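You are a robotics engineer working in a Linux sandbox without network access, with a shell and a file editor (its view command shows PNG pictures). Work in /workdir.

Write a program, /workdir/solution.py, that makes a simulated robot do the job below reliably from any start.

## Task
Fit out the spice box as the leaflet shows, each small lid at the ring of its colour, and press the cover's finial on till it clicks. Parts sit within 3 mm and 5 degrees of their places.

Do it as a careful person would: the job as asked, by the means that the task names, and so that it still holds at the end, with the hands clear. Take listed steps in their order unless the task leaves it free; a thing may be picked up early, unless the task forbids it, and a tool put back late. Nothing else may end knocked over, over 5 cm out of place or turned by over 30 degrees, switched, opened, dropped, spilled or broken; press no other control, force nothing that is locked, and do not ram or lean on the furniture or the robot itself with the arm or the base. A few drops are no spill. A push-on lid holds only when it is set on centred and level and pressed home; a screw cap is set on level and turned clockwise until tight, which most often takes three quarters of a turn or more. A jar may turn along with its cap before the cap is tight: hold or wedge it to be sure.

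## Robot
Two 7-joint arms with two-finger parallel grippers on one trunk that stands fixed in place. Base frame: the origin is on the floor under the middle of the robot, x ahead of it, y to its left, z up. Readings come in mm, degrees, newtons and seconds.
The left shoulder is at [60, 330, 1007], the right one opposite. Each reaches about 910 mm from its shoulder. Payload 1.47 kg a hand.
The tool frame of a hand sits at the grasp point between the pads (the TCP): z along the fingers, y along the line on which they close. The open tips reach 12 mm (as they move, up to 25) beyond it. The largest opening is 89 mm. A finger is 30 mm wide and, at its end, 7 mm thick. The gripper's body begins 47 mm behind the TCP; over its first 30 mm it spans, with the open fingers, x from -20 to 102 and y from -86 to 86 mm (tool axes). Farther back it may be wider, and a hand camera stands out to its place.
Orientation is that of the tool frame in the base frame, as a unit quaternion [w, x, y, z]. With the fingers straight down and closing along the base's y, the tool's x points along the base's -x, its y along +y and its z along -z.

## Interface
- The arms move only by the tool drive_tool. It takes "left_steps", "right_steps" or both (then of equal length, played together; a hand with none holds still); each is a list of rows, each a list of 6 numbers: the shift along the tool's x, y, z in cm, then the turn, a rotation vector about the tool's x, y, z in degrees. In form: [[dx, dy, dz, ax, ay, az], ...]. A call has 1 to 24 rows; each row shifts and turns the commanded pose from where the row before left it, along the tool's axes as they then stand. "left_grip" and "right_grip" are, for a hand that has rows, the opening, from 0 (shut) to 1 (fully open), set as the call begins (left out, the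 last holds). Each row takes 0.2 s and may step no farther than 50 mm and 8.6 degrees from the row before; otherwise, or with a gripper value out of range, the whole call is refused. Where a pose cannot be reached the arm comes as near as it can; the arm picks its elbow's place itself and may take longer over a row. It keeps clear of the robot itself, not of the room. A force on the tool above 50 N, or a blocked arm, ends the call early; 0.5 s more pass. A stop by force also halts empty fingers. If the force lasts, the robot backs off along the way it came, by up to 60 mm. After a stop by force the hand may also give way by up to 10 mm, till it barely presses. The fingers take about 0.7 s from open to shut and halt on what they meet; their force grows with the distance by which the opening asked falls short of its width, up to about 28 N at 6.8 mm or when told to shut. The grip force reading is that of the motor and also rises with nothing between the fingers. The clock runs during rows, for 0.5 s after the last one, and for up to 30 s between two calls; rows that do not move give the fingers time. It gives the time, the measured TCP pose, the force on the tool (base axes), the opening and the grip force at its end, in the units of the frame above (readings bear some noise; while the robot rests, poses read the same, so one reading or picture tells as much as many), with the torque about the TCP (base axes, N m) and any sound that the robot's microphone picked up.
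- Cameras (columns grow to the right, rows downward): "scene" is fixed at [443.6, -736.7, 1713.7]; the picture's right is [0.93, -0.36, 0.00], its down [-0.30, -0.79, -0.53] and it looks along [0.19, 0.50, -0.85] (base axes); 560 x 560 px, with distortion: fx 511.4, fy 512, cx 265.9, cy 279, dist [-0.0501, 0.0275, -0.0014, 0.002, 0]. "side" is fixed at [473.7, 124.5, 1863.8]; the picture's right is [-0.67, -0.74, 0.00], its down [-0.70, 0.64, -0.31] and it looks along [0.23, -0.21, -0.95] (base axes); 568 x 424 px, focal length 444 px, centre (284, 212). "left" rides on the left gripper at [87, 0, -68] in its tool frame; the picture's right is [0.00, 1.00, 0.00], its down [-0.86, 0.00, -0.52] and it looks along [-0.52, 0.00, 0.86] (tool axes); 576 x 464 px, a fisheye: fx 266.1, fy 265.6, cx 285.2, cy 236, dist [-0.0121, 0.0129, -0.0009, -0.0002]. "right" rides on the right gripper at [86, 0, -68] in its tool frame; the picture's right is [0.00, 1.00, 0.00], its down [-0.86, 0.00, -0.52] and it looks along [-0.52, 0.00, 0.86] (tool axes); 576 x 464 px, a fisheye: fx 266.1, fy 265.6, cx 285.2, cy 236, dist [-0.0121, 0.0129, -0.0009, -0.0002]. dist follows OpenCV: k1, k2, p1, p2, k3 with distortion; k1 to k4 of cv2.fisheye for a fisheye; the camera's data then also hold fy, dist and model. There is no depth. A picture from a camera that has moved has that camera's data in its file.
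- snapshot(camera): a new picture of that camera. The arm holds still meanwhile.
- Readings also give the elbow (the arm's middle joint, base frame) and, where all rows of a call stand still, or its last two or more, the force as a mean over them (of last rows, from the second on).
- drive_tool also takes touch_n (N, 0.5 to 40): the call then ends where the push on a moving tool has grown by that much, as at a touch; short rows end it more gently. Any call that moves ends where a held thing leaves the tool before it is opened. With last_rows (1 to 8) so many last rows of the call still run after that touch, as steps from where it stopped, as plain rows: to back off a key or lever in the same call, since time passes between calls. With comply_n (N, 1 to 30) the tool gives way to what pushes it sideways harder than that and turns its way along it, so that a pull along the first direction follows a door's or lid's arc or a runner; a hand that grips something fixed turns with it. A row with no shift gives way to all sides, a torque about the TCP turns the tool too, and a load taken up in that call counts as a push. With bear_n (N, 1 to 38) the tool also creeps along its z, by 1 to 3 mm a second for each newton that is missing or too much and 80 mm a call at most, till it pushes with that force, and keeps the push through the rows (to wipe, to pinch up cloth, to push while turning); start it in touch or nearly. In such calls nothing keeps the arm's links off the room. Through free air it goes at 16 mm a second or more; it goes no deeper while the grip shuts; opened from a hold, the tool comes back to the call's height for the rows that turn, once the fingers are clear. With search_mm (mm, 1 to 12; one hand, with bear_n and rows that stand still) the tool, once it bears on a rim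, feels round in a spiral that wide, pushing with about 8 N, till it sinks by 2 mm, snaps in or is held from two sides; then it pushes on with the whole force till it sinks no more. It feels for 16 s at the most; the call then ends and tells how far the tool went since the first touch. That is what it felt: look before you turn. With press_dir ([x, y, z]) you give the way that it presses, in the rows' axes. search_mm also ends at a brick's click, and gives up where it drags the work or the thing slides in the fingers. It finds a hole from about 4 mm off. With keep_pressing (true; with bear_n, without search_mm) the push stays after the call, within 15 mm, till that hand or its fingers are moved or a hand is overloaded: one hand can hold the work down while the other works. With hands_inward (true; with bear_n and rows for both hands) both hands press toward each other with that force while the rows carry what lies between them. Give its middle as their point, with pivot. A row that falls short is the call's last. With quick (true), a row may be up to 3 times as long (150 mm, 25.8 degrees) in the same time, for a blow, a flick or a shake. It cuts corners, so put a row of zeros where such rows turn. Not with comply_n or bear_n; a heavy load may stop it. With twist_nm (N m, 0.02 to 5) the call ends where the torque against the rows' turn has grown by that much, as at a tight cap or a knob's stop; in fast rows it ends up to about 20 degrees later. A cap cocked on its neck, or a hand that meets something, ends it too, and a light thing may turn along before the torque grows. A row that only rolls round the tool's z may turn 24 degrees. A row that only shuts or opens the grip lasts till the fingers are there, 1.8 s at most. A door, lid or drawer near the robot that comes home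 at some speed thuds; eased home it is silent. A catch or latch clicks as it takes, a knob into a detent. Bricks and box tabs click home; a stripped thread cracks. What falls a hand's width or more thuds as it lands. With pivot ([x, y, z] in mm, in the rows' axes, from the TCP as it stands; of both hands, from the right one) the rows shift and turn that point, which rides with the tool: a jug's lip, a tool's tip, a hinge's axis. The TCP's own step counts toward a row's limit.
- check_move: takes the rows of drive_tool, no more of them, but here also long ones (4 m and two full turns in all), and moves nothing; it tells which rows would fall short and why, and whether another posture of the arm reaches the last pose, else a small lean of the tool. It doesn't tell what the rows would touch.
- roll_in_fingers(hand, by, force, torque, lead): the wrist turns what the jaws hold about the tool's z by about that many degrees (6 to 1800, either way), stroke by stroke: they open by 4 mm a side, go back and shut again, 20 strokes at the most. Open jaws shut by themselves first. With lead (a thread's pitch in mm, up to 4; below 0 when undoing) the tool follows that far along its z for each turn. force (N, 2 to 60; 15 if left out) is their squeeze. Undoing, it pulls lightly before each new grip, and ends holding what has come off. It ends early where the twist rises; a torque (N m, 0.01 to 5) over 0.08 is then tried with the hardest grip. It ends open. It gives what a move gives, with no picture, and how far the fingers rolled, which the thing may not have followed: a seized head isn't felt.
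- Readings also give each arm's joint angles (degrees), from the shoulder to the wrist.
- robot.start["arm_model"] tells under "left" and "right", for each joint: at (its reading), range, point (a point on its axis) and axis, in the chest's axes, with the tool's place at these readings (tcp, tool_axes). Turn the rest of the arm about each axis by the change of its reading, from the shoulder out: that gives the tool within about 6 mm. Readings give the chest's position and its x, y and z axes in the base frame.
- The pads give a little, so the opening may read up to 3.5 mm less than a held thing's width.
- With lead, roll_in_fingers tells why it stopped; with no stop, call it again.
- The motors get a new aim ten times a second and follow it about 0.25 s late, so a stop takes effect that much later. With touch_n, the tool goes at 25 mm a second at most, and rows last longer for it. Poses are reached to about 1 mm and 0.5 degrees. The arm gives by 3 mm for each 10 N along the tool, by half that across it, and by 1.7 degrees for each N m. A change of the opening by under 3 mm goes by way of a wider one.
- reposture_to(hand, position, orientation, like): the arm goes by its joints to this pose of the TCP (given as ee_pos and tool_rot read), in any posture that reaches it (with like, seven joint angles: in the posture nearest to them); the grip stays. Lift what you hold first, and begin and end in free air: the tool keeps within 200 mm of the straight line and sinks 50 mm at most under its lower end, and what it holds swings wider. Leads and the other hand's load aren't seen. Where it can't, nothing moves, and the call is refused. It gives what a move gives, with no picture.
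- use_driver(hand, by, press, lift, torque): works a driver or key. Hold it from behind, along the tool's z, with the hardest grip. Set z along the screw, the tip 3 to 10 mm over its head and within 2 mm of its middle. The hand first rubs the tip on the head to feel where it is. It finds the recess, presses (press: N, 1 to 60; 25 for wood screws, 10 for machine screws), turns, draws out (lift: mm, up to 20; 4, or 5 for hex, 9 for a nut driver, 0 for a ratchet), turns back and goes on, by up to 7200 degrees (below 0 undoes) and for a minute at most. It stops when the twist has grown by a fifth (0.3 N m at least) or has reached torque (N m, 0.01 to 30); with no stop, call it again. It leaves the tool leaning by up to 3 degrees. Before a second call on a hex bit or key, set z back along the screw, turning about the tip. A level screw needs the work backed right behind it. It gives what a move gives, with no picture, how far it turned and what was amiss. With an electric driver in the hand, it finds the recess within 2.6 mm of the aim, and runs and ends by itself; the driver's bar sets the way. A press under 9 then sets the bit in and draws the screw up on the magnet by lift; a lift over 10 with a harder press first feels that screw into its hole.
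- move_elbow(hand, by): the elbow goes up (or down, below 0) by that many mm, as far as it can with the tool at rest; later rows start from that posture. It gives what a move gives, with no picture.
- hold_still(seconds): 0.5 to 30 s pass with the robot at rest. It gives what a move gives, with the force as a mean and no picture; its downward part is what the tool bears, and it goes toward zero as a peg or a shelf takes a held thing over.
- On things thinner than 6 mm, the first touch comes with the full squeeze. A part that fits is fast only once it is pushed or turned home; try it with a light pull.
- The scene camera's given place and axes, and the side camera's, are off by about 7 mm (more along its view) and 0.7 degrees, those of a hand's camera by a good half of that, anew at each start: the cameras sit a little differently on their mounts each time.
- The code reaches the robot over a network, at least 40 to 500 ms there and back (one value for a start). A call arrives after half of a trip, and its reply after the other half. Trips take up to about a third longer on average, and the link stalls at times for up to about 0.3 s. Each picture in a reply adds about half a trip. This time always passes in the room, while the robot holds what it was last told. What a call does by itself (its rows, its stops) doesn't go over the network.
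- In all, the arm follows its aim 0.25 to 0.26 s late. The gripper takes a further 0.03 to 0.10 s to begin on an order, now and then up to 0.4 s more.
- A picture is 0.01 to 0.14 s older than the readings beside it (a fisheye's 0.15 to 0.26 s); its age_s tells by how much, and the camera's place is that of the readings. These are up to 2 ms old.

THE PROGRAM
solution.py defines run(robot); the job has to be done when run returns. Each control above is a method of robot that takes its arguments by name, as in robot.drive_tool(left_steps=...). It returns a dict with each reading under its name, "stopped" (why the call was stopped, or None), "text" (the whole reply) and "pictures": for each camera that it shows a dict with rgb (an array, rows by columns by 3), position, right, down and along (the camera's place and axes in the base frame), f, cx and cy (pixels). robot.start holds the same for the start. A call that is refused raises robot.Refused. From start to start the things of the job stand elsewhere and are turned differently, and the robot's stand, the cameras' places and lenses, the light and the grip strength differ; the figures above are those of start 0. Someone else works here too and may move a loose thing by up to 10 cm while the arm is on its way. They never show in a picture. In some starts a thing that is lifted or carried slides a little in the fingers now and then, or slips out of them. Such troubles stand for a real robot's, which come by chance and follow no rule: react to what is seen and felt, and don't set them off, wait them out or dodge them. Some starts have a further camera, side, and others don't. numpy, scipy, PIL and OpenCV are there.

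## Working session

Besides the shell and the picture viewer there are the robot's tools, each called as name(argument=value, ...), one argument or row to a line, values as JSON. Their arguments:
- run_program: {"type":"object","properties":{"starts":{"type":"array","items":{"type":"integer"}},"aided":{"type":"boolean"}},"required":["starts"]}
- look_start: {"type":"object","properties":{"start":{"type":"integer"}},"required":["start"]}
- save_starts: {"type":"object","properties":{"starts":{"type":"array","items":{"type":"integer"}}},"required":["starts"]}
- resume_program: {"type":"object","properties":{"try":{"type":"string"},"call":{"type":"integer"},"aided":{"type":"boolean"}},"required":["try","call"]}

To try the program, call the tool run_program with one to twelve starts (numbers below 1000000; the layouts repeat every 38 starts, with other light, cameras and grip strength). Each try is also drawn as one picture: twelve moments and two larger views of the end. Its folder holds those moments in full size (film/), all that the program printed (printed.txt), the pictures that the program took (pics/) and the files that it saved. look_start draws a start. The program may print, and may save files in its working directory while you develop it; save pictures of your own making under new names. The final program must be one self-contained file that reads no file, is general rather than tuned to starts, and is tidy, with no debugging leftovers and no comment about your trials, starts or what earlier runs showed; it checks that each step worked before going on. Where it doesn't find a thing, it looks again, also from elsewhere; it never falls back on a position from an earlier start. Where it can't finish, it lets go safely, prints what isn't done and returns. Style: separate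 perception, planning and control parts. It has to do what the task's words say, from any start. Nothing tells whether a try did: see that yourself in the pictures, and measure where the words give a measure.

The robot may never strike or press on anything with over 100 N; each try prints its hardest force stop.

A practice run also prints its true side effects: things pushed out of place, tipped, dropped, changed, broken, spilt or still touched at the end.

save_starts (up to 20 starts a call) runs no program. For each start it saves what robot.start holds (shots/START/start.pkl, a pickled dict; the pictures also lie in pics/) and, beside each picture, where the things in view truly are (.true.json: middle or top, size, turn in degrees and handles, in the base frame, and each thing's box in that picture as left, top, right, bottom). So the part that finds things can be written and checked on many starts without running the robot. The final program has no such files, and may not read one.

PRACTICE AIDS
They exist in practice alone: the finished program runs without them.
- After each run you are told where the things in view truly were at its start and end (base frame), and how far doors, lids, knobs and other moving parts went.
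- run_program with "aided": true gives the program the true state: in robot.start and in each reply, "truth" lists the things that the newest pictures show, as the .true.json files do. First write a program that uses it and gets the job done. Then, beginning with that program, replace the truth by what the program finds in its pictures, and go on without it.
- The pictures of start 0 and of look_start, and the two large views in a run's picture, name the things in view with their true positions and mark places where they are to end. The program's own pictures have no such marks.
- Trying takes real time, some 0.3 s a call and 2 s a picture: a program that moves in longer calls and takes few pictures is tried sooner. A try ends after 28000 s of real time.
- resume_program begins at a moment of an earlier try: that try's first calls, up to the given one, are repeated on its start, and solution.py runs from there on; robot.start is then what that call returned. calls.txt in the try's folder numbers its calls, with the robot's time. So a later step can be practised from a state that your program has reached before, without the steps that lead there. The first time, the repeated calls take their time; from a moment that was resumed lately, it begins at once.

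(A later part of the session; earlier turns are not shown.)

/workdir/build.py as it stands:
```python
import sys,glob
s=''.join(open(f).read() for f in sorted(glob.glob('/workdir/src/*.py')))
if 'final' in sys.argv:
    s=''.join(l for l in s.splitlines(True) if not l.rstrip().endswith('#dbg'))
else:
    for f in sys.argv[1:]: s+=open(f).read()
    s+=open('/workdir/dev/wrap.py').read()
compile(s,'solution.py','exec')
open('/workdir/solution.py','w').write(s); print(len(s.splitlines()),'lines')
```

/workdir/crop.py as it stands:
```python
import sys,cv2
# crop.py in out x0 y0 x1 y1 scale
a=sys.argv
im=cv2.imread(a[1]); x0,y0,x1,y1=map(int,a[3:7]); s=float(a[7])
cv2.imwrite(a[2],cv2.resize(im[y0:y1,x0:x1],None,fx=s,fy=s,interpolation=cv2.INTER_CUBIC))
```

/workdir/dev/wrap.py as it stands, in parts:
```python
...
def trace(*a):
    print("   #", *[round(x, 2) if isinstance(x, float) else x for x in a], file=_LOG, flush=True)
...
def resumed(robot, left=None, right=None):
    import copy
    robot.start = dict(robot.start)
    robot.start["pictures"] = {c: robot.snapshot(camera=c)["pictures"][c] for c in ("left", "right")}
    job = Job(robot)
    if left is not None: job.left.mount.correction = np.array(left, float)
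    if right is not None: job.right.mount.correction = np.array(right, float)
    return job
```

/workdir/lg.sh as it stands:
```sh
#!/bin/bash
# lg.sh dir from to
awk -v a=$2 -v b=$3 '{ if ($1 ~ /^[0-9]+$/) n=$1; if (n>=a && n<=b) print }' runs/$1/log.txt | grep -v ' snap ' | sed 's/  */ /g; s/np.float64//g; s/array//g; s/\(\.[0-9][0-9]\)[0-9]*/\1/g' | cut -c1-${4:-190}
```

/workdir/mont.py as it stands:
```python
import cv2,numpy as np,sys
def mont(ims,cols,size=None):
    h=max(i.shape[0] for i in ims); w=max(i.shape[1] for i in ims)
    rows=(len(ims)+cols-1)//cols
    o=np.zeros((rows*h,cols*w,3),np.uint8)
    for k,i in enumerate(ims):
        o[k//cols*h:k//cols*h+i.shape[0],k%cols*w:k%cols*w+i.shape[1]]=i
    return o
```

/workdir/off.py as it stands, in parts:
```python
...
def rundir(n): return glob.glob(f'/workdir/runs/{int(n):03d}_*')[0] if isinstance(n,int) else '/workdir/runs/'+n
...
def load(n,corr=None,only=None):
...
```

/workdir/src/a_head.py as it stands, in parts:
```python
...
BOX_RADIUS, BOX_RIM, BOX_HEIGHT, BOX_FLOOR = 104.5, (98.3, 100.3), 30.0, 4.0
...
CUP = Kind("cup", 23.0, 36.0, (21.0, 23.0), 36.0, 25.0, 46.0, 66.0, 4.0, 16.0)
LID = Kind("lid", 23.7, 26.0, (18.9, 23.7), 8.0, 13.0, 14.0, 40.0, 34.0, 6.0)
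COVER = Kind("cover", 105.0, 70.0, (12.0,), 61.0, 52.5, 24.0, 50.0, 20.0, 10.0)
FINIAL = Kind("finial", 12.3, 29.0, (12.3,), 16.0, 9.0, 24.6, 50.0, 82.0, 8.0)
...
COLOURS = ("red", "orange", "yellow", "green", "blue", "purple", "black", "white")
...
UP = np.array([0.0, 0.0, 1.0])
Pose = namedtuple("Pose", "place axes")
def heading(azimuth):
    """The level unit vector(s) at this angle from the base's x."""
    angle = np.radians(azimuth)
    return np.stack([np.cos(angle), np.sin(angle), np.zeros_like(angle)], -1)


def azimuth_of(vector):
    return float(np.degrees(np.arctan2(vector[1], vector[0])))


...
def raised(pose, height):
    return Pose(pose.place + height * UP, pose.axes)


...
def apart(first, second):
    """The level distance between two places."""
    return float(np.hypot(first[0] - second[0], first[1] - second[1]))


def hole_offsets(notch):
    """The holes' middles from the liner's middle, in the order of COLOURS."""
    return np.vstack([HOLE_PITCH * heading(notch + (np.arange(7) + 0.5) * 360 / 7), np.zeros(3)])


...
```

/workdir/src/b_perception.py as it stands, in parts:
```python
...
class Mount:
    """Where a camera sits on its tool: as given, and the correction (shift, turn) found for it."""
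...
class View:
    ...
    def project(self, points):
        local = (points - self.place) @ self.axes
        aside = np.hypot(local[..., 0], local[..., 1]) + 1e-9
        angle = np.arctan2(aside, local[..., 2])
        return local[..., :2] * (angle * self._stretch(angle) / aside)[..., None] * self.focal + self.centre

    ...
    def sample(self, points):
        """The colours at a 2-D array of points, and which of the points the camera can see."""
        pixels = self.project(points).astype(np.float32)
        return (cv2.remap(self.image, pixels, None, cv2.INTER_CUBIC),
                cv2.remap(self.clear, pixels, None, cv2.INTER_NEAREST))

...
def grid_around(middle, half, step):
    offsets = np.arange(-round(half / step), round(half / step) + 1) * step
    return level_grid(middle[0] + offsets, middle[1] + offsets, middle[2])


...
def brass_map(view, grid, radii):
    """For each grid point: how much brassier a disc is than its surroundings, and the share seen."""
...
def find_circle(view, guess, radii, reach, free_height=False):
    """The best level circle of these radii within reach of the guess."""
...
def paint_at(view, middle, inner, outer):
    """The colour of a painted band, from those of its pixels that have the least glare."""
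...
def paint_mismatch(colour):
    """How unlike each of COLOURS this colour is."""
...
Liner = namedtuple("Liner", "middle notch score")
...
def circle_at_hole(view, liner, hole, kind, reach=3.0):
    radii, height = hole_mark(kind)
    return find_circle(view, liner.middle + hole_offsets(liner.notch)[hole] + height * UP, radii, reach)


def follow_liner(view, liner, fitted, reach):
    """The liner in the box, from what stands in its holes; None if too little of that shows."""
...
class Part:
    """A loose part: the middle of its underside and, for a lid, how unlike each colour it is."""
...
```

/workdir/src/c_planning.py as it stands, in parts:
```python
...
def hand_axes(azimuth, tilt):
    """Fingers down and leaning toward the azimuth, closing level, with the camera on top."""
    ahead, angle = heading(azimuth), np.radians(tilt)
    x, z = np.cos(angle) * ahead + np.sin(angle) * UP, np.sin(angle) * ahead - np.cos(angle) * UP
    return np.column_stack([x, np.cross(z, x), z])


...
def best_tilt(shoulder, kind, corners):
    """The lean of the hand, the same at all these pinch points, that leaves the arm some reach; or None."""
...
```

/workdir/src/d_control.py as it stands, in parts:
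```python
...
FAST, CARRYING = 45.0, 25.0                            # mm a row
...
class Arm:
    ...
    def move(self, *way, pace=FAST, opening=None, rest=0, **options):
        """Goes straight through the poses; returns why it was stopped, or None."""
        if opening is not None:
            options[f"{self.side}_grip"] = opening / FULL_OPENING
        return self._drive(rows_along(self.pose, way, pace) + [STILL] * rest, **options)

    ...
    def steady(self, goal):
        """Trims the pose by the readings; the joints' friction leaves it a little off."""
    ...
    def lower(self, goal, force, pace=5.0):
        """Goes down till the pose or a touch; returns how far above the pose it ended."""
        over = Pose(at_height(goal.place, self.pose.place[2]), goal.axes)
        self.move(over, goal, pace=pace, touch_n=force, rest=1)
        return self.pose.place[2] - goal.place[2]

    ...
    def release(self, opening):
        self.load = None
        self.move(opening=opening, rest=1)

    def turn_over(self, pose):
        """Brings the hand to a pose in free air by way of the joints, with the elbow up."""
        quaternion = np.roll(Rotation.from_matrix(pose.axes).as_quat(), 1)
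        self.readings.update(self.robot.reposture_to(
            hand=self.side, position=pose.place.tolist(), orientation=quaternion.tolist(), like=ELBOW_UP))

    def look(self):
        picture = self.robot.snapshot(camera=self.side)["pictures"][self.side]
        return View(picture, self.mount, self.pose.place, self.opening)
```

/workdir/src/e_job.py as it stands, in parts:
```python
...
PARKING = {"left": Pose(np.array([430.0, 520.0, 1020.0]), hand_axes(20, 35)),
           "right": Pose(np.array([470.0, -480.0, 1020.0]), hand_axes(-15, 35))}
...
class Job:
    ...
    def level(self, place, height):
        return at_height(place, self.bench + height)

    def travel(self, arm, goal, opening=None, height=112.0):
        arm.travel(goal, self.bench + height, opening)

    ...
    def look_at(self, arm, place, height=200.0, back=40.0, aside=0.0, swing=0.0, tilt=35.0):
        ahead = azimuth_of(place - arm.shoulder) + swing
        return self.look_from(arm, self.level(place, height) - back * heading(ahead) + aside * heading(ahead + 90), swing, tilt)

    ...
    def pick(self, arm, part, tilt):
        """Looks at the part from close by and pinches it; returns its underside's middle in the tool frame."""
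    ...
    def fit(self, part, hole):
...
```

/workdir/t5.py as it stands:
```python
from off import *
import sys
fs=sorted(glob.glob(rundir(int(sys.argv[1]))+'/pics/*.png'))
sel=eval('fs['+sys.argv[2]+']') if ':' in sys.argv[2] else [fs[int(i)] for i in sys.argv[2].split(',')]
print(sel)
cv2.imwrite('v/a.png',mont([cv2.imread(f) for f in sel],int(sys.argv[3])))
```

```bash
cd /workdir && python3 - <<'EOF'
import re
s=open('build.py').read()
s=s.replace("for f in sys.argv[1:]: s+=open(f).read()","""for f in sys.argv[1:]:
        if f.isdigit() or f[0].isdigit():
            import off,pickle,numpy as np
            st,pics,_=pickle.load(open(off.rundir(int(f) if f.isdigit() else f)+'/shots.pkl','rb'))
            M={h:off.Mount(pics[h],off.Pose(np.array(st[h+'_ee_pos']),off.q2R(st[h+'_tool_rot']))) for h in('left','right')}
            s+='\\nMOUNTS='+repr({h:(m.place.tolist(),m.axes.tolist()) for h,m in M.items()})+'\\n'
        else: s+=open(f).read()""")
open('build.py','w').write(s)
s=open('dev/wrap.py').read()
s=s.replace("    if left is not None:","    for a in (job.left, job.right): a.mount.place, a.mount.axes = map(np.array, MOUNTS[a.side])\n    if left is not None:")
open('dev/wrap.py','w').write(s)
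EOF
cat > dev/x4.py <<'EOF'

def run(robot):
    job = resumed(robot, [3.98, 1.82, -5.84, -0.17, -0.16, 0.18], [5.71, 0.72, -0.46, -0.2, -0.15, 0.39])
    job.liner = Liner(np.array([815.28, -145.83, 760.06]), 5.56, 1); job.bench = 740.06
    job.fitted = [LID,LID,CUP,CUP,CUP,CUP,LID,None]
    arm = job.right
    arm.move(raised(arm.pose, 120))
    arm.turn_over(PARKING["right"])
    cover = Part(COVER, np.array([840., -414, 740.06])); fin = Part(FINIAL, np.array([651., -155, 740.06]))
    job.parts = [cover, fin]
    view = job.look_at(arm, job.liner.middle, 230, 10)
    job.liner = follow_liner(view, job.liner, job.fitted, 8)
    box = find_circle(view, job.level(job.liner.middle, BOX_HEIGHT), BOX_RIM, 5)
    trace(job.liner, box)
    tilt = best_tilt(arm.shoulder, COVER, [cover.place + 52.5 * UP, job.level(box.middle, 72)])
    hold = job.pick(arm, cover, tilt)
    arm.look()
    arm.move(raised(arm.pose, 85), pace=10, rest=3)
    view = arm.look()
    trace("boss", find_circle(view, arm.pose.place + arm.pose.axes @ hold + 62 * UP, (12,), 5).middle - (arm.pose.place + arm.pose.axes @ hold), follow_liner(view, job.liner, job.fitted, 8))
    corner = job.level(box.middle, 72)
    axes = hand_axes(azimuth_of(corner - arm.shoulder), tilt)
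    pose = Pose(job.level(box.middle, 20) - axes @ hold, axes)
    arm.move(raised(pose, 62), pace=CARRYING, rest=2)
    arm.look()
    arm.move(raised(pose, 18), pace=10, rest=2)
    arm.steady(raised(pose, 18))
    arm.look()
    trace("gap", arm.lower(raised(pose, -12), 4, 3) - 12)
    arm.look()
    arm.release(50)
    arm.look()
    view = job.look_at(arm, box.middle, 240, 10)
    trace("boss", find_circle(view, job.level(box.middle, 82), (12,), 10))
    view = job.look_at(arm, box.middle, 200, 160, 0, 0, 60)
    trace("boss", find_circle(view, job.level(box.middle, 82), (12,), 10))
EOF
python3 build.py 12 dev/x4.py
```

```text
982 lines
```

resume_program(
  try="012_start32",
  call=232,
  aided=true,
)

```text
start 32: the program ran to its end; ended at 520 s after 27 calls; force stops 0; side effects: none; picture: runs/014_start32/film.png
truly, at the start (base frame, mm): spice box middle [814.0, -145.0, 755.0], turned -85.0 degrees; wooden liner middle [837.0, 112.0, 748.0], turned -66.0 degrees; spice cup middle [634.0, 306.0, 758.0], turned -74.0 degrees; white cup lid middle [662.0, -363.0, 753.0], turned -93.0 degrees; spice cup middle [595.0, 179.0, 758.0], turned -103.0 degrees; red cup lid middle [573.0, -461.0, 753.0], turned -82.0 degrees; spice cup middle [583.0, 75.0, 758.0], turned -81.0 degrees; orange cup lid middle [657.0, -526.0, 753.0], turned -79.0 degrees; spice cup middle [574.0, -33.0, 758.0], turned -95.0 degrees; yellow cup lid middle [580.0, -201.0, 753.0], turned -97.0 degrees; spice cup middle [704.0, 290.0, 758.0], turned -94.0 degrees; green cup lid middle [655.0, -453.0, 753.0], turned -92.0 degrees; spice cup middle [664.0, 146.0, 758.0], turned -92.0 degrees; blue cup lid middle [591.0, -605.0, 753.0], turned -78.0 degrees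; spice cup middle [653.0, 76.0, 758.0], turned -99.0 degrees; purple cup lid middle [559.0, -292.0, 753.0], turned -89.0 degrees
truly, at the end (base frame, mm): spice box middle [815.0, -145.0, 755.0], turned -85.0 degrees; wooden liner middle [815.0, -146.0, 752.0], turned -85.0 degrees; spice cup middle [748.0, -152.0, 762.0], turned -38.0 degrees; white cup lid middle [662.0, -363.0, 753.0], turned -93.0 degrees; spice cup middle [769.0, -97.0, 762.0], turned -118.0 degrees; red cup lid middle [873.0, -111.0, 787.0], turned -53.0 degrees; spice cup middle [836.0, -211.0, 762.0], turned -102.0 degrees; orange cup lid middle [824.0, -80.0, 787.0], turned -32.0 degrees; spice cup middle [879.0, -170.0, 762.0], turned -103.0 degrees; yellow cup lid middle [580.0, -201.0, 753.0], turned -97.0 degrees; spice cup middle [778.0, -203.0, 762.0], turned -134.0 degrees; green cup lid middle [655.0, -453.0, 753.0], turned -92.0 degrees; spice cup middle [666.0, 145.0, 758.0], turned -92.0 degrees; blue cup lid middle [591.0, -605.0, 753.0], turned -78.0 degrees; spice cup middle [824.0, -79.0, 762.0], turned -144.0 degrees; purple cup lid middle [559.0, -292.0, 753.0], turned -89.0 degrees
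real 55 cpu 2 clock 518.7 calls 27
```

```bash
cd /workdir && ./lg.sh 014_start32 0 300 220; python3 t5.py 14 -9: 3
```

```text
3 477.4 r 3 [774.0, -108.5, 978.6] n[0. 0. 0.][0. 0. 0.] F [-0.2, -0.5, -0.2] o 20.5 0.0 [ 54 46 -55 82 68 43 -50] 
4 480.2 r 0 [469.8, -480.5, 1019.9] n[-0.2 -0.5 -0.1][-0. -0.1 0.1] F [-0.4, 0.4, 0.3] o 20.5 0.1 [-16 -30 -5 151 3 24 -8] 
5 483.7 r 13 {'grip': 1.0} [773.1, -155.7, 863.9] n[-0.4 -0.4 0.3][-0.2 -0.2 -0.1] F [0.2, 0.6, -0.1] o 88.9 0.1 [ 4 40 10 93 -20 13 14] 
 # Liner(middle=([ 817.55, -146.25, 760.06]), notch=(5.02), score=0.86) Circle(middle=([ 817.57, -144.84, 770.06]), score=0.78)
7 487.8 r 10 {'grip': 0.56} [797.8, -408.8, 840.7] n[ 0.4 0. -0.2][ 0. -0. -0.1] F [-0.7, -0.3, 0.1] o 49.6 0.0 [-12 44 5 93 -16 6 12] 
 # pick cover Circle(middle=([ 840.38, -416.06, 801.06]), score=0.71) [ 0.38 -2.06 61. ] 38 -6.14
9 489.7 r 1 [836.8, -415.9, 847.3] n[ 0.4 -0.3 0. ][ 0.2 0.2 -0.1] F [0.1, 0.0, -0.5] o 49.6 0.1 [-12 50 7 80 -14 13 9] 
10 492.4 r 9 {'touch_n': 4} [836.9, -415.6, 821.5] n[ 0.5 -0.1 -0. ][-0.1 0.1 0. ] F [0.2, 0.0, -0.2] o 49.6 0.0 [-11 53 6 79 -15 10 10] 
11 493.9 r 1 {'grip': 0.0} [836.8, -415.7, 821.7] n[ 0.4 -0.2 0.2][-0.1 0.1 0. ] F [-0.3, 1.4, 1.2] o 23.9 27.9 [-11 53 6 80 -15 10 10] 
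 # hold [-47.56 -0.34 66.45] [-47.32 -0. 66.49]
13 498.0 r 12 [835.9, -415.2, 905.6] n[-0.3 0.4 -0.9][-0. 0.2 0. ] F [-0.3, -0.2, -3.3] o 23.9 27.4 [-13 44 8 80 -13 18 8] 
 # boss [-0.77 -0.57 62. ] Liner(middle=([ 816.88, -145.75, 760.06]), notch=(5.30), score=0.78)
15 502.6 r 13 [815.7, -145.8, 903.3] n[ 0.9 0.2 -1.5][-0.2 -0. -0.3] F [0.2, -0.3, -3.5] o 23.9 27.7 [ 4 44 12 81 -20 18 13] 
17 505.6 r 7 [813.6, -145.4, 860.1] n[ 0.3 0.3 -1.1][-0.4 -0. 0. ] F [0.0, 0.6, -2.7] o 23.9 28.0 [ 5 48 10 82 -20 13 14] 
18 507.0 r 2 [814.0, -145.4, 860.4] n[ 0.4 0.5 -0.6][-0.1 0.1 -0.3] F [-0.7, 0.2, -2.8] o 23.9 27.7 [ 5 48 10 81 -20 14 14] 
20 510.7 r 14 {'touch_n': 4} [814.5, -145.5, 843.6] n[0. 0. 0.][0. 0. 0.] F [0.4, -0.4, -2.4] o 23.9 28.2 [ 6 50 9 81 -21 12 14] row 10 (right hand): the force on the tool changed by as much as was asked; 
 # gap 1.89
22 512.8 r 1 {'grip': 0.56} [814.7, -145.5, 844.0] n[0.2 0. 0.4][0. 0. 0.] F [-0.3, 0.0, -0.7] o 50.1 0.2 [ 6 50 9 81 -21 12 14] 
24 515.5 r 6 {'grip': 1.0} [775.3, -154.2, 873.9] n[-0.1 0.3 0.3][ 0.1 -0.3 -0.2] F [0.4, -0.6, -0.4] o 88.7 0.1 [ 4 40 11 92 -20 14 14] 
 # boss Circle(middle=([ 818.02, -145.66, 822.06]), score=0.83)
26 518.7 r 8 {'grip': 1.0} [677.0, -179.9, 830.4] n[ 0.6 -0.3 0.1][ 0.4 -0. -0.3] F [-0.1, -0.2, -0.7] o 88.7 0.0 [ 30 41 -21 127 -9 -46 18] 
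 # boss Circle(middle=([ 821.95, -144.92, 822.06]), score=0.56)
['/workdir/runs/014_start32/pics/286_right.png', '/workdir/runs/014_start32/pics/290_right.png', '/workdir/runs/014_start32/pics/292_right.png', '/workdir/runs/014_start32/pics/295_right.png', '/workdir/runs/014_start32/pics/298_right.png', '/workdir/runs/014_start32/pics/300_right.png', '/workdir/runs/014_start32/pics/302_right.png', '/workdir/runs/014_start32/pics/304_right.png', '/workdir/runs/014_start32/pics/306_right.png']
```

View /workdir/v/a.png

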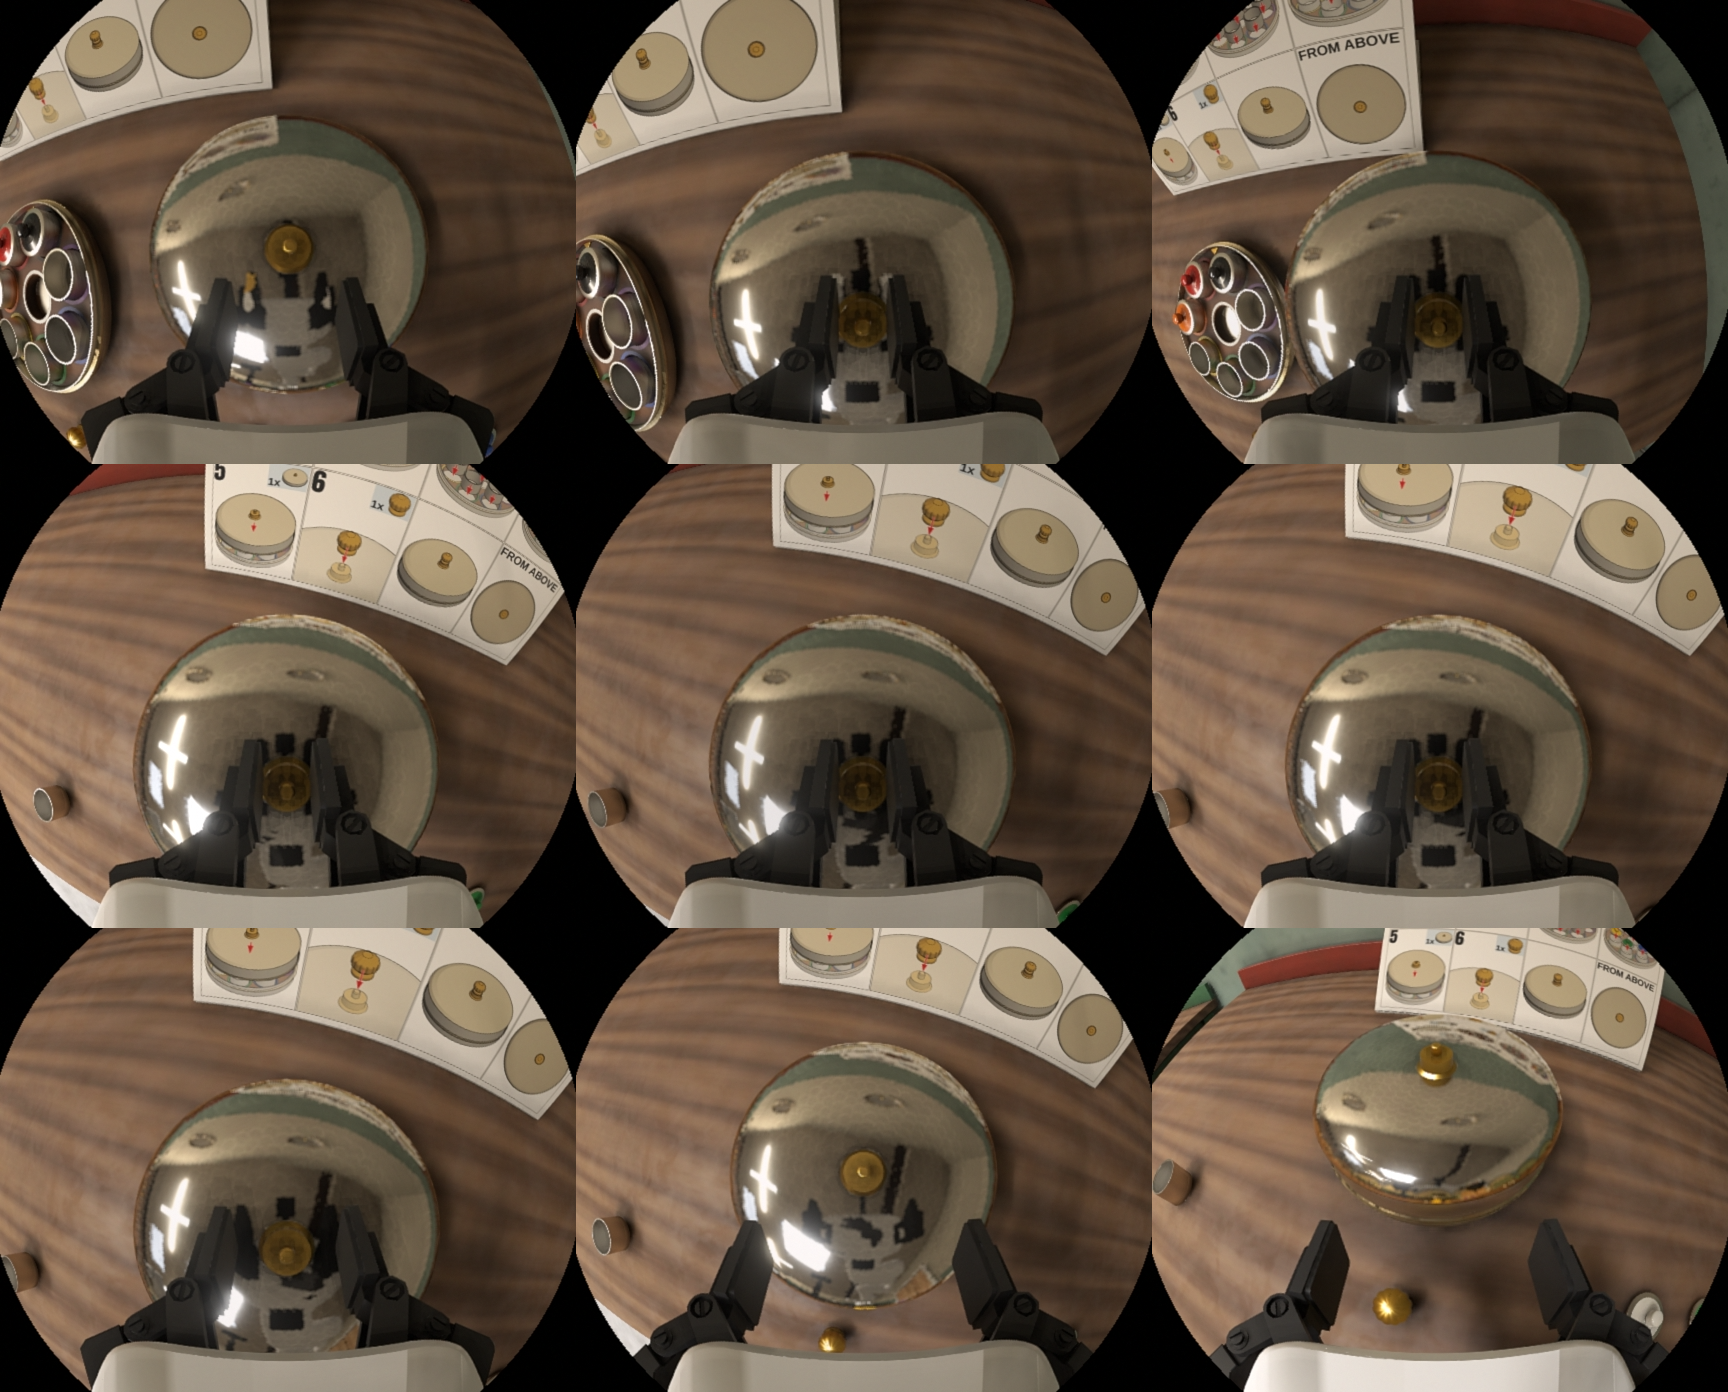

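```bash
cd /workdir && python3 crop.py runs/014_start32/pics/306_right.png v/a.png 150 80 430 310 4; tail -2 runs/014*/calls.txt; cat > t7.py <<'EOF'
from off import *
corr={'left':[3.98, 1.82, -5.84, -0.17, -0.16, 0.18],'right':[5.71, 0.72, -0.46, -0.2, -0.15, 0.39]}
V=load(13,corr)
def tri(obs):
    def r(x): return np.concatenate([V[k].project(x)-p for k,p in obs])
    f=least_squares(r,[650,-154,760.]); return f.x,f.fun
def px(x,y,u,v): return np.array([x-36+(u+0.5)/6-0.5,y-36+(v+0.5)/6-0.5])
print('apex',tri([(14,px(285,214,215,655-432)),(16,px(285,192,650-432,590-432))]))
print('body',tri([(14,px(285,214,213,655-432)),(16,px(285,192,648-432,632-432))]))
for k in (14,16):
  for z in (12,16,20):
    g=grid_around(np.array([651,-155,740+z]),40,0.5)
    s,_=brass_map(V[k],g,(12.3,)); i=np.unravel_index(s.argmax(),s.shape)
    print(k,z,g[i],s.max(),[ (r,find_circle(V[k],g[i],(r,),3)) for r in (12.3,)])
EOF
python3 t7.py
```

```text
258 518.7 s drive_tool
259 519.2 s snapshot
apex (array([ 651.11, -154.98,  767.94]), array([ 0.33, -0.01, -0.38,  0.01]))
body (array([ 650.77, -154.79,  757.89]), array([ 0.23, -0.01, -0.27,  0.01]))
14 12 [ 650.5 -154.5  752. ] 0.2797346 [(12.3, Circle(middle=array([ 651.04, -156.06,  752.  ]), score=0.6401376724243164))]
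14 16 [ 651.  -154.5  756. ] 0.27865732 [(12.3, Circle(middle=array([ 651.01, -155.66,  756.  ]), score=0.693286657333374))]
14 20 [ 651.  -154.5  760. ] 0.2768168 [(12.3, Circle(middle=array([ 651.07, -155.18,  760.  ]), score=0.7427420616149902))]
16 12 [ 653. -154.  752.] 0.23292568 [(12.3, Circle(middle=array([ 656.64, -152.73,  752.  ]), score=0.6461628675460815))]
16 16 [ 651.  -154.5  756. ] 0.23601836 [(12.3, Circle(middle=array([ 654.37, -153.47,  756.  ]), score=0.688040554523468))]
16 20 [ 649. -155.  760.] 0.23811482 [(12.3, Circle(middle=array([ 652.15, -154.38,  760.  ]), score=0.7254985570907593))]
```

View /workdir/v/a.png

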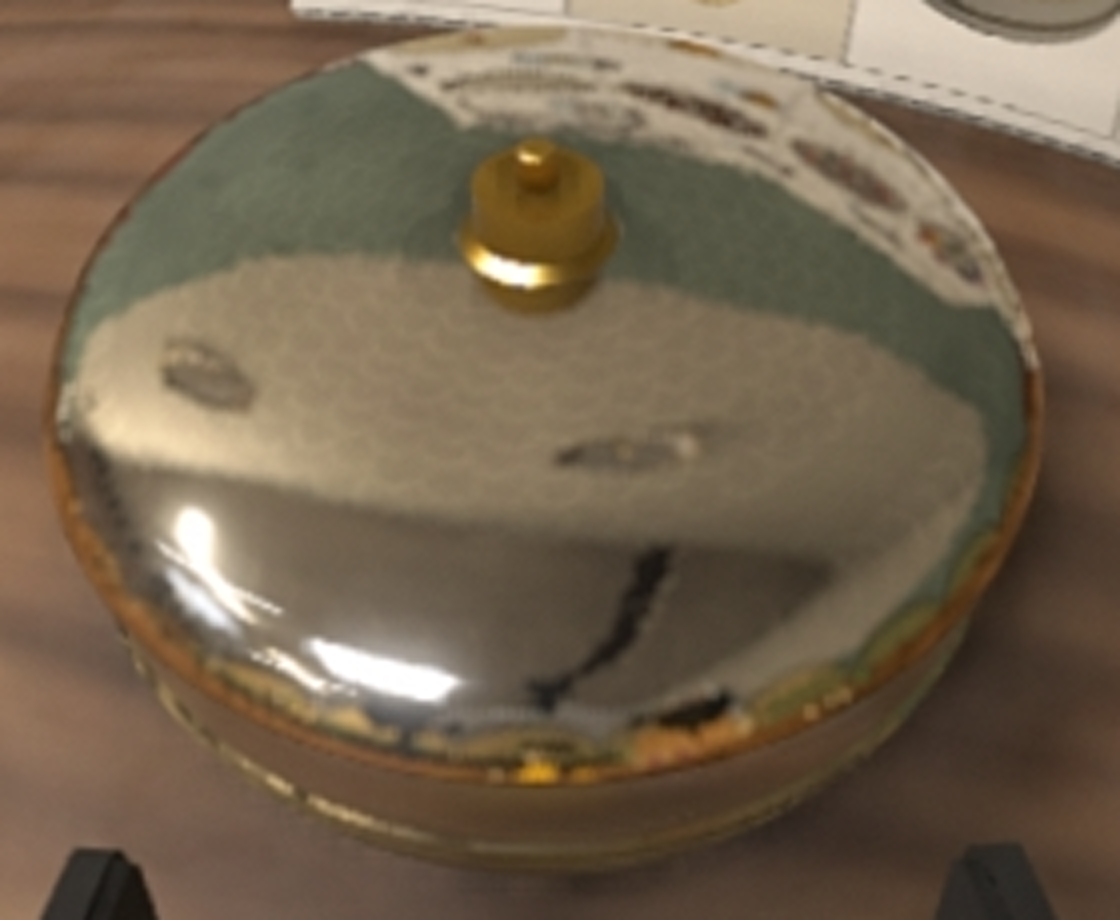

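```bash
cd /workdir && sed -i 's/^COVER = .*/COVER = Kind("cover", 105.0, 70.0, (12.0,), 62.5, 52.5, 24.0, 50.0, 22.0, 8.0)/; s/^FINIAL = .*/FINIAL = Kind("finial", 12.3, 28.0, (12.3,), 22.0, 9.0, 24.6, 50.0, 84.5, 8.0)/' src/a_head.py && cat > dev/x5.py <<'EOF'

def run(robot):
    job = resumed(robot, [3.98, 1.82, -5.84, -0.17, -0.16, 0.18], [5.71, 0.72, -0.46, -0.2, -0.15, 0.39])
    job.liner = Liner(np.array([817.55, -145.83, 760.06]), 5.56, 1); job.bench = 740.06
    arm = job.right
    fin = Part(FINIAL, np.array([651., -155, 740.06]))
    job.parts = [fin]
    arm.move(raised(arm.pose, 40))
    corner = job.level(job.liner.middle, 93.5)
    tilt = 38
    hold = job.pick(arm, fin, tilt)
    arm.look()
    az = azimuth_of(corner - arm.shoulder); axes = hand_axes(az, tilt)
    pose = Pose(job.level(corner, 84.5) - axes @ hold, axes)
    job.travel(arm, Pose(pose.place + 22 * UP - 50 * heading(az), axes), height=pose.place[2] + 22 - job.bench)
    view = arm.look()
    boss = find_circle(view, job.level(corner, 84.5), (12.0,), 6); pin = find_circle(view, job.level(corner, 92), (3.6,), 4)
    exp = arm.pose.place + arm.pose.axes @ hold + 22 * UP
    held = find_circle(view, exp, (12.3,), 4)
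    trace(boss, pin, held.score, held.middle - exp)
    pose = Pose(boss.middle - axes @ hold, axes)
    arm.move(raised(pose, 22), raised(pose, 12), pace=CARRYING, rest=1)
    arm.steady(raised(pose, 12))
    arm.look()
    for force in (4, 6, 6, 6, 6):
        trace("gap", arm.lower(raised(pose, -10), force, 2) - 10)
        trace(arm.readings["text"].split("allow")[0][:0], [l for l in arm.readings["text"].split("\n") if "sound" in l or "click" in l])
    arm.look()
    arm.release(50)
    view = job.look_at(arm, corner, 270, 10)
    view = job.look_at(arm, corner, 220, 160, 0, 0, 65)
EOF
python3 build.py 12 dev/x5.py
```

```text
977 lines
```

resume_program(
  try="014_start32",
  call=259,
  aided=true,
)

```text
start 32: the program ran to its end; ended at 531 s after 8 calls; force stops 0; side effects: none; picture: runs/015_start32/film.png
truly, at the start (base frame, mm): spice box middle [814.0, -145.0, 755.0], turned -85.0 degrees; wooden liner middle [837.0, 112.0, 748.0], turned -66.0 degrees; spice cup middle [634.0, 306.0, 758.0], turned -74.0 degrees; white cup lid middle [662.0, -363.0, 753.0], turned -93.0 degrees; spice cup middle [595.0, 179.0, 758.0], turned -103.0 degrees; red cup lid middle [573.0, -461.0, 753.0], turned -82.0 degrees; spice cup middle [583.0, 75.0, 758.0], turned -81.0 degrees; orange cup lid middle [657.0, -526.0, 753.0], turned -79.0 degrees; spice cup middle [574.0, -33.0, 758.0], turned -95.0 degrees; yellow cup lid middle [580.0, -201.0, 753.0], turned -97.0 degrees; spice cup middle [704.0, 290.0, 758.0], turned -94.0 degrees; green cup lid middle [655.0, -453.0, 753.0], turned -92.0 degrees; spice cup middle [664.0, 146.0, 758.0], turned -92.0 degrees; blue cup lid middle [591.0, -605.0, 753.0], turned -78.0 degrees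; spice cup middle [653.0, 76.0, 758.0], turned -99.0 degrees; purple cup lid middle [559.0, -292.0, 753.0], turned -89.0 degrees
truly, at the end (base frame, mm): spice box middle [815.0, -145.0, 755.0], turned -85.0 degrees; wooden liner middle [815.0, -146.0, 752.0], turned -85.0 degrees; white cup lid middle [662.0, -363.0, 753.0], turned -93.0 degrees; red cup lid middle [873.0, -111.0, 787.0], turned -53.0 degrees; spice cup middle [836.0, -211.0, 762.0], turned -102.0 degrees; orange cup lid middle [824.0, -80.0, 787.0], turned -32.0 degrees; spice cup middle [879.0, -170.0, 762.0], turned -103.0 degrees; yellow cup lid middle [580.0, -201.0, 753.0], turned -97.0 degrees; spice cup middle [778.0, -203.0, 762.0], turned -134.0 degrees; green cup lid middle [655.0, -453.0, 753.0], turned -92.0 degrees; spice cup middle [666.0, 145.0, 758.0], turned -92.0 degrees; blue cup lid middle [591.0, -605.0, 753.0], turned -78.0 degrees; purple cup lid middle [559.0, -292.0, 753.0], turned -89.0 degrees; spice cup middle [873.0, -111.0, 762.0], turned -64.0 degrees; black cup lid middle [879.0, -171.0, 787.0], turned -79.0 degrees; chased cover middle [816.0, -145.0, 797.0], turned -53.0 degrees
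Traceback (most recent call last):
  File "solution.py", line 962, in run
    _run(spy)
    ~~~~^^^^^
  File "solution.py", line 898, in run
    hold = job.pick(arm, fin, tilt)
  File "solution.py", line 805, in pick
    raise Trouble(f"the fingers missed the {kind.name}")
<run_path>.Trouble: the fingers missed the finial
real 13 cpu 1 clock 530.4 calls 8
```

```bash
cd /workdir && ./lg.sh 015_start32 0 300 260; python3 t5.py 15 -7: 4
```

```text
3 521.7 r 1 [677.2, -179.0, 870.6] n[0. 0. 0.][0. 0. 0.] F [0.2, 0.3, 0.6] o 88.8 0.1 [ 31 34 -22 129 -10 -42 18] 
4 524.1 r 7 {'grip': 0.56} [608.8, -168.0, 821.7] n[-0.4 -0.6 -0.3][-0.3 -0.2 0.2] F [-0.2, -0.6, 0.0] o 50.1 0.1 [ 25 23 -14 134 -24 -16 23] 
 # pick finial Circle(middle=([ 650.8 , -154.75, 762.06]), score=0.76) [-0.2 0.25 22. ] 38 16.5
6 526.1 r 1 [647.7, -156.1, 805.1] n[-0. -0.9 -0.2][-0.2 0.1 0.3] F [0.9, -0.3, 0.8] o 50.1 0.2 [ 20 30 -8 125 -25 -14 24] 
7 528.9 r 9 {'touch_n': 4} [647.4, -155.9, 778.1] n[-0. -1.1 -0.2][-0.1 0.3 0.5] F [0.1, 0.2, 0.3] o 50.1 0.1 [ 22 35 -11 124 -23 -18 23] 
8 530.4 r 1 {'grip': 0.0} [647.3, -155.6, 778.3] n[-0.1 -0.8 0. ][0.1 0.3 0. ] F [-0.1, 1.0, 0.3] o 0.1 20.6 [ 23 35 -11 124 -23 -18 24] 
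Traceback (most recent call last):
 File "solution.py", line 962, in run
 _run(spy)
 ~~~~^^^^^
 File "solution.py", line 898, in run
 hold = job.pick(arm, fin, tilt)
 File "solution.py", line 805, in pick
 raise Trouble(f"the fingers missed the {kind.name}")
<run_path>.Trouble: the fingers missed the finial
['/workdir/runs/015_start32/pics/307_right.png', '/workdir/runs/015_start32/pics/308_left.png', '/workdir/runs/015_start32/pics/309_right.png', '/workdir/runs/015_start32/pics/312_right.png']
```

```bash
cd /workdir && ls runs/015*/film; python3 - <<'EOF'
import cv2,glob
from mont import mont
fs=sorted(glob.glob('/workdir/runs/015_start32/film/*'))
ims=[cv2.imread(f) for f in fs[-3:]]; print([i.shape for i in ims])
cv2.imwrite('/workdir/v/a.png',mont(ims,3))
EOF
```

```text
00_474s.png
01_474s.png
02_503s.png
03_503s.png
04_503s.png
05_503s.png
06_531s.png
07_531s.png
08_531s.png
09_531s.png
10_531s.png
11_531s.png
[(400, 640, 3), (400, 640, 3), (400, 640, 3)]
```

View /workdir/v/a.png

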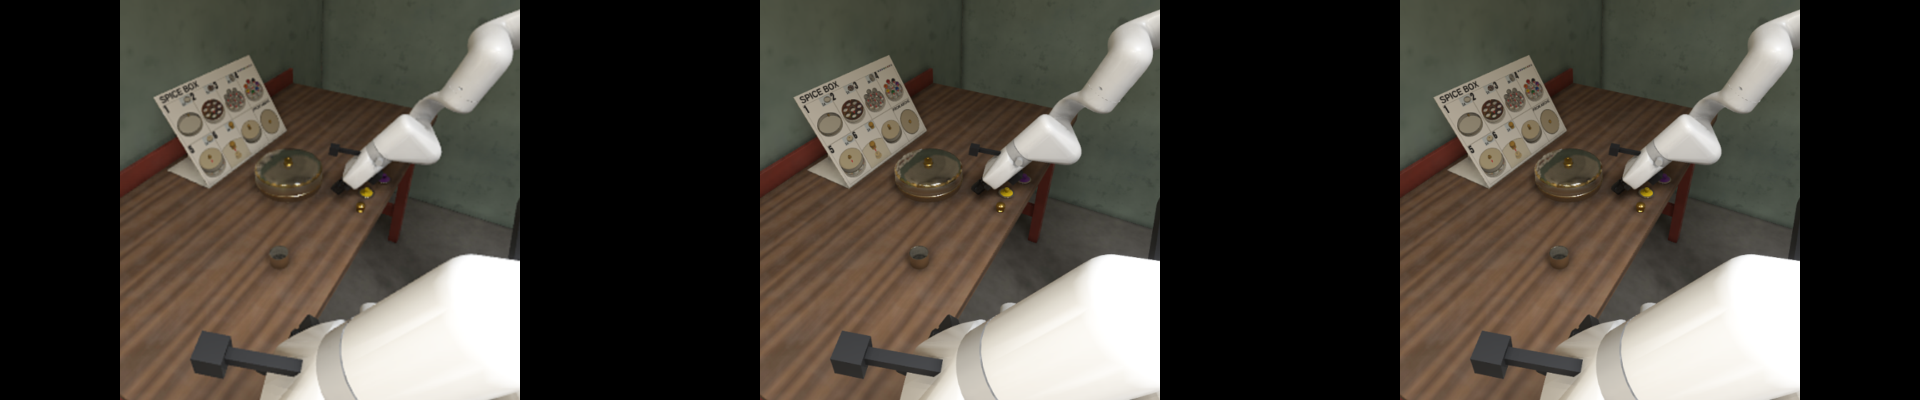

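```bash
cd /workdir && cat > t7.py <<'EOF'
from off import *
corr={'left':[3.98, 1.82, -5.84, -0.17, -0.16, 0.18],'right':[5.71, 0.72, -0.46, -0.2, -0.15, 0.39]}
def show(v,L,fit):
    L=follow_liner(v,L,fit,8); print(L)
    for h in range(8):
        cs=[circle_at_hole(v,L,h,k,2.5) for k in (None,CUP,LID)]
        p=L.middle+hole_offsets(L.notch)[h]
        knob=find_circle(v,p+38*UP,(7.2,),2.5)
        m=paint_mismatch(paint_at(v,p+23*UP,9,16.5))
        print(' ',h,fit[h] and fit[h].name,np.array([c.score for c in cs]),[round(apart(c.middle,p),1) for c in cs],'knob',round(knob.score,2),round(apart(knob.middle,p),1),round(m[h],2),COLOURS[m.argmin()])
L=Liner(np.array([815.28, -145.83, 760.06]), 5.56, 1)
V=load(13,corr); show(V[18],L,[LID,LID,CUP,CUP,CUP,CUP,LID,None])
V=load(12,corr); ks=sorted(V); print(ks)
show(V[ks[-2]],L,[LID,LID,CUP,CUP,CUP,CUP,LID,CUP])
EOF
python3 t7.py; ./lg.sh 010_start28 17 40 200 | tail -22; ls runs/010_start28/pics | grep png | tail -3
```

```text
Liner(middle=array([ 817.22, -147.11,  760.06]), notch=np.float64(5.090598659125832), score=0.852379560470581)
  0 lid [0.47 0.8  0.91] [0.7, 2.2, 1.1] knob 0.57 1.0 0.03 red
  1 lid [0.62 0.81 0.92] [0.7, 3.2, 0.9] knob 0.48 3.3 0.01 orange
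  2 cup [0.73 0.9  0.67] [0.5, 0.8, 2.5] knob 0.18 3.2 0.87 black
  3 cup [0.78 0.85 0.71] [1.7, 0.7, 1.9] knob 0.28 2.6 0.72 black
  4 cup [0.64 0.7  0.71] [2.8, 0.6, 2.2] knob 0.3 3.0 0.87 black
  5 cup [0.58 0.72 0.57] [0.3, 0.2, 2.6] knob -0.02 5.4 0.9 black
  6 lid [0.44 0.76 0.93] [0.8, 3.5, 0.5] knob 0.51 0.6 0.1 black
  7 None [0.98 0.86 0.85] [0.4, 2.8, 1.6] knob 0.16 1.6 0.47 black
[1, 2, 4, 6, 8, 10, 12, 14, 17, 26, 31, 36, 38, 43, 48, 50, 55, 61, 63, 68, 77, 79, 84, 91, 93, 98, 107, 109, 114, 120, 122, 128, 140, 142, 147, 156, 158, 163, 170, 172, 177, 183, 185]
Liner(middle=array([ 818.45, -147.42,  760.06]), notch=np.float64(4.7781042206950115), score=0.7233922481536865)
  0 lid [0.64 0.79 0.91] [4.6, 2.5, 0.6] knob 0.6 0.5 0.03 red
  1 lid [0.79 0.8  0.85] [0.8, 2.8, 0.3] knob 0.54 1.3 0.01 orange
  2 cup [0.83 0.77 0.66] [2.4, 2.1, 0.9] knob 0.14 2.4 1.0 black
  3 cup [0.47 0.39 0.34] [0.5, 1.0, 2.7] knob 0.0 2.5 1.0 red
  4 cup [0.44 0.72 0.55] [1.6, 0.7, 1.3] knob 0.22 2.5 0.87 black
  5 cup [0.48 0.69 0.47] [0.8, 0.1, 2.9] knob 0.21 3.4 0.92 black
  6 lid [0.49 0.69 0.83] [0.1, 3.7, 0.2] knob 0.41 0.2 0.14 black
  7 cup [0.73 0.74 0.68] [2.6, 0.5, 2.5] knob 0.26 2.0 0.53 black
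29 53.6 l 16 [787.9, -34.5, 816.5] n[0. 0. 0.][0. 0. 0.] F [0.0, 0.1, -0.1] o 0.0 19.4 [ -6 75 48 67 -62 11 7] row 10 (left hand): the held thing left the tool; the commanded pose is now 
Traceback (most recent call last):
 File "solution.py", line 747, in run
 _run(spy)
 ~~~~^^^^^
 File "solution.py", line 702, in run
 job.fit_liner()
 ~~~~~~~~~~~~~^^
 File "solution.py", line 677, in fit_liner
 self.travel(arm, raised(composed(seat, pinch), 36), height=arm.pose.place[2] - self.bench)
 ~~~~~~~~~~~^^^^^^^^^^^^^^^^^^^^^^^^^^^^^^^^^^^^^^^^^^^^^^^^^^^^^^^^^^^^^^^^^^^^^^^^^^^^^^^
 File "solution.py", line 628, in travel
 arm.travel(goal, self.bench + height, opening)
 ~~~~~~~~~~^^^^^^^^^^^^^^^^^^^^^^^^^^^^^^^^^^^^
 File "solution.py", line 565, in travel
 stopped = self.move(*way, pace=CARRYING if self.load else FAST, opening=opening, rest=2)
 File "solution.py", line 559, in move
 return self._drive(rows_along(self.pose, way, pace) + [STILL] * rest, **options)
 ~~~~~~~~~~~^^^^^^^^^^^^^^^^^^^^^^^^^^^^^^^^^^^^^^^^^^^^^^^^^^^^^^^^^^^^^^
 File "solution.py", line 550, in _drive
 raise Slipped("it slipped out of the fingers")
<run_path>.Slipped: it slipped out of the fingers
026_left.png
028_left.png
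031_left.png
```

```bash
cd /workdir && cat > t7.py <<'EOF'
from off import *
import re
corr={'left':[3.98, 1.82, -5.84, -0.17, -0.16, 0.18],'right':[5.71, 0.72, -0.46, -0.2, -0.15, 0.39]}
V=load(12,corr)
L=Liner(np.array([815.28, -145.83, 760.06]), 5.56, 1)
fit=[None]*8; n=0; rows=[]
def band(v,mid,r0,r1):
    c,s=v.sample(mid+heading(np.arange(0,360,5.))[:,None]*np.linspace(r0,r1,5)[None,:,None]); return np.log(c.mean(-1).clip(0)+10),s.min(1)>0
def ridge(v,mid):
    a,s1=band(v,mid,19.3,20.5); b,s2=band(v,mid,21.4,22.6); c,s3=band(v,mid,23.5,24.7); s=s1&s2&s3
    if s.sum()<40: return np.nan
    return np.mean((b.mean(1)-np.maximum(a.mean(1),c.mean(1)))[s]>0.05)
for l in open(rundir(12)+'/log.txt'):
    m=re.match(r'(\d+) snap',l)
    if m: n=int(m.group(1))
    m=re.match(r'\s+# fit (\d)',l)
    if m: hole=int(m.group(1))
    if '# seated' in l:
        fit[hole]=CUP if fit[hole] is None else LID
        v=V[n]; L=follow_liner(v,L,fit,8); out=[]
        for h in range(8):
            c=circle_at_hole(v,L,h,CUP,1.5); p=L.middle+hole_offsets(L.notch)[h]
            out.append(f"{'*' if h==hole else ' '}{(fit[h].name[0] if fit[h] else '-')} {ridge(v,c.middle):.2f}/{apart(c.middle,p):.1f}")
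        print(n,' '.join(out))
EOF
python3 t7.py
```

```text
36 *c 0.81/0.5  - 0.00/3.8  - nan/4.1  - nan/1.5  - nan/1.5  - 0.15/3.1  - 0.17/3.1  - 0.00/3.0
48  c 1.00/0.2  - 0.10/3.8  - 0.06/3.3  - nan/2.5  - nan/4.0  - 0.00/2.1 *c 0.89/0.2  - nan/3.6
61  c 0.86/0.4 *c 0.85/0.5  - 0.00/3.0  - nan/3.8  - 0.03/3.5  - 0.11/0.5  c 0.96/0.1  - 0.39/3.7
77  c 1.00/0.2  c 0.96/0.3  - 0.06/3.4  - 0.16/4.1  - 0.00/3.7 *c 0.82/0.9  c 1.00/0.1  - 0.17/2.7
91  c 0.96/0.3  c 1.00/0.5  - 0.39/3.7  - 0.07/3.6  - 0.04/1.3  c 0.50/0.7  c 0.90/0.1 *c 0.32/0.3
107  c 0.92/0.3  c 0.90/0.4 *c 0.79/0.5  - 0.04/3.3  - 0.07/4.1  c 0.82/0.4  c 0.96/0.3  c 0.50/0.5
120  c 0.90/0.2  c 1.00/0.3  c 1.00/0.6  - 0.34/3.6 *c 0.85/0.7  c 0.81/0.5  c 0.92/0.1  c 0.76/0.1
140  c 0.92/0.3  c 0.97/0.4  c 1.00/0.4 *c 0.99/0.4  c nan/1.0  c 0.57/0.7  c 0.93/0.2  c 0.69/0.2
156 *l 0.28/2.2  c 1.00/0.7  c nan/0.4  c nan/1.5  c nan/2.0  c 0.69/0.6  c 0.62/0.5  c nan/1.9
170  l 0.15/2.7  c 1.00/0.2  c 0.83/0.3  c nan/1.4  c nan/1.0  c nan/0.5 *l 0.19/2.4  c nan/0.4
183  l 0.15/2.5 *l 0.15/2.8  c nan/2.1  c nan/1.0  c 0.74/0.7  c 0.64/0.1  l 0.15/2.6  c 0.27/0.5
```

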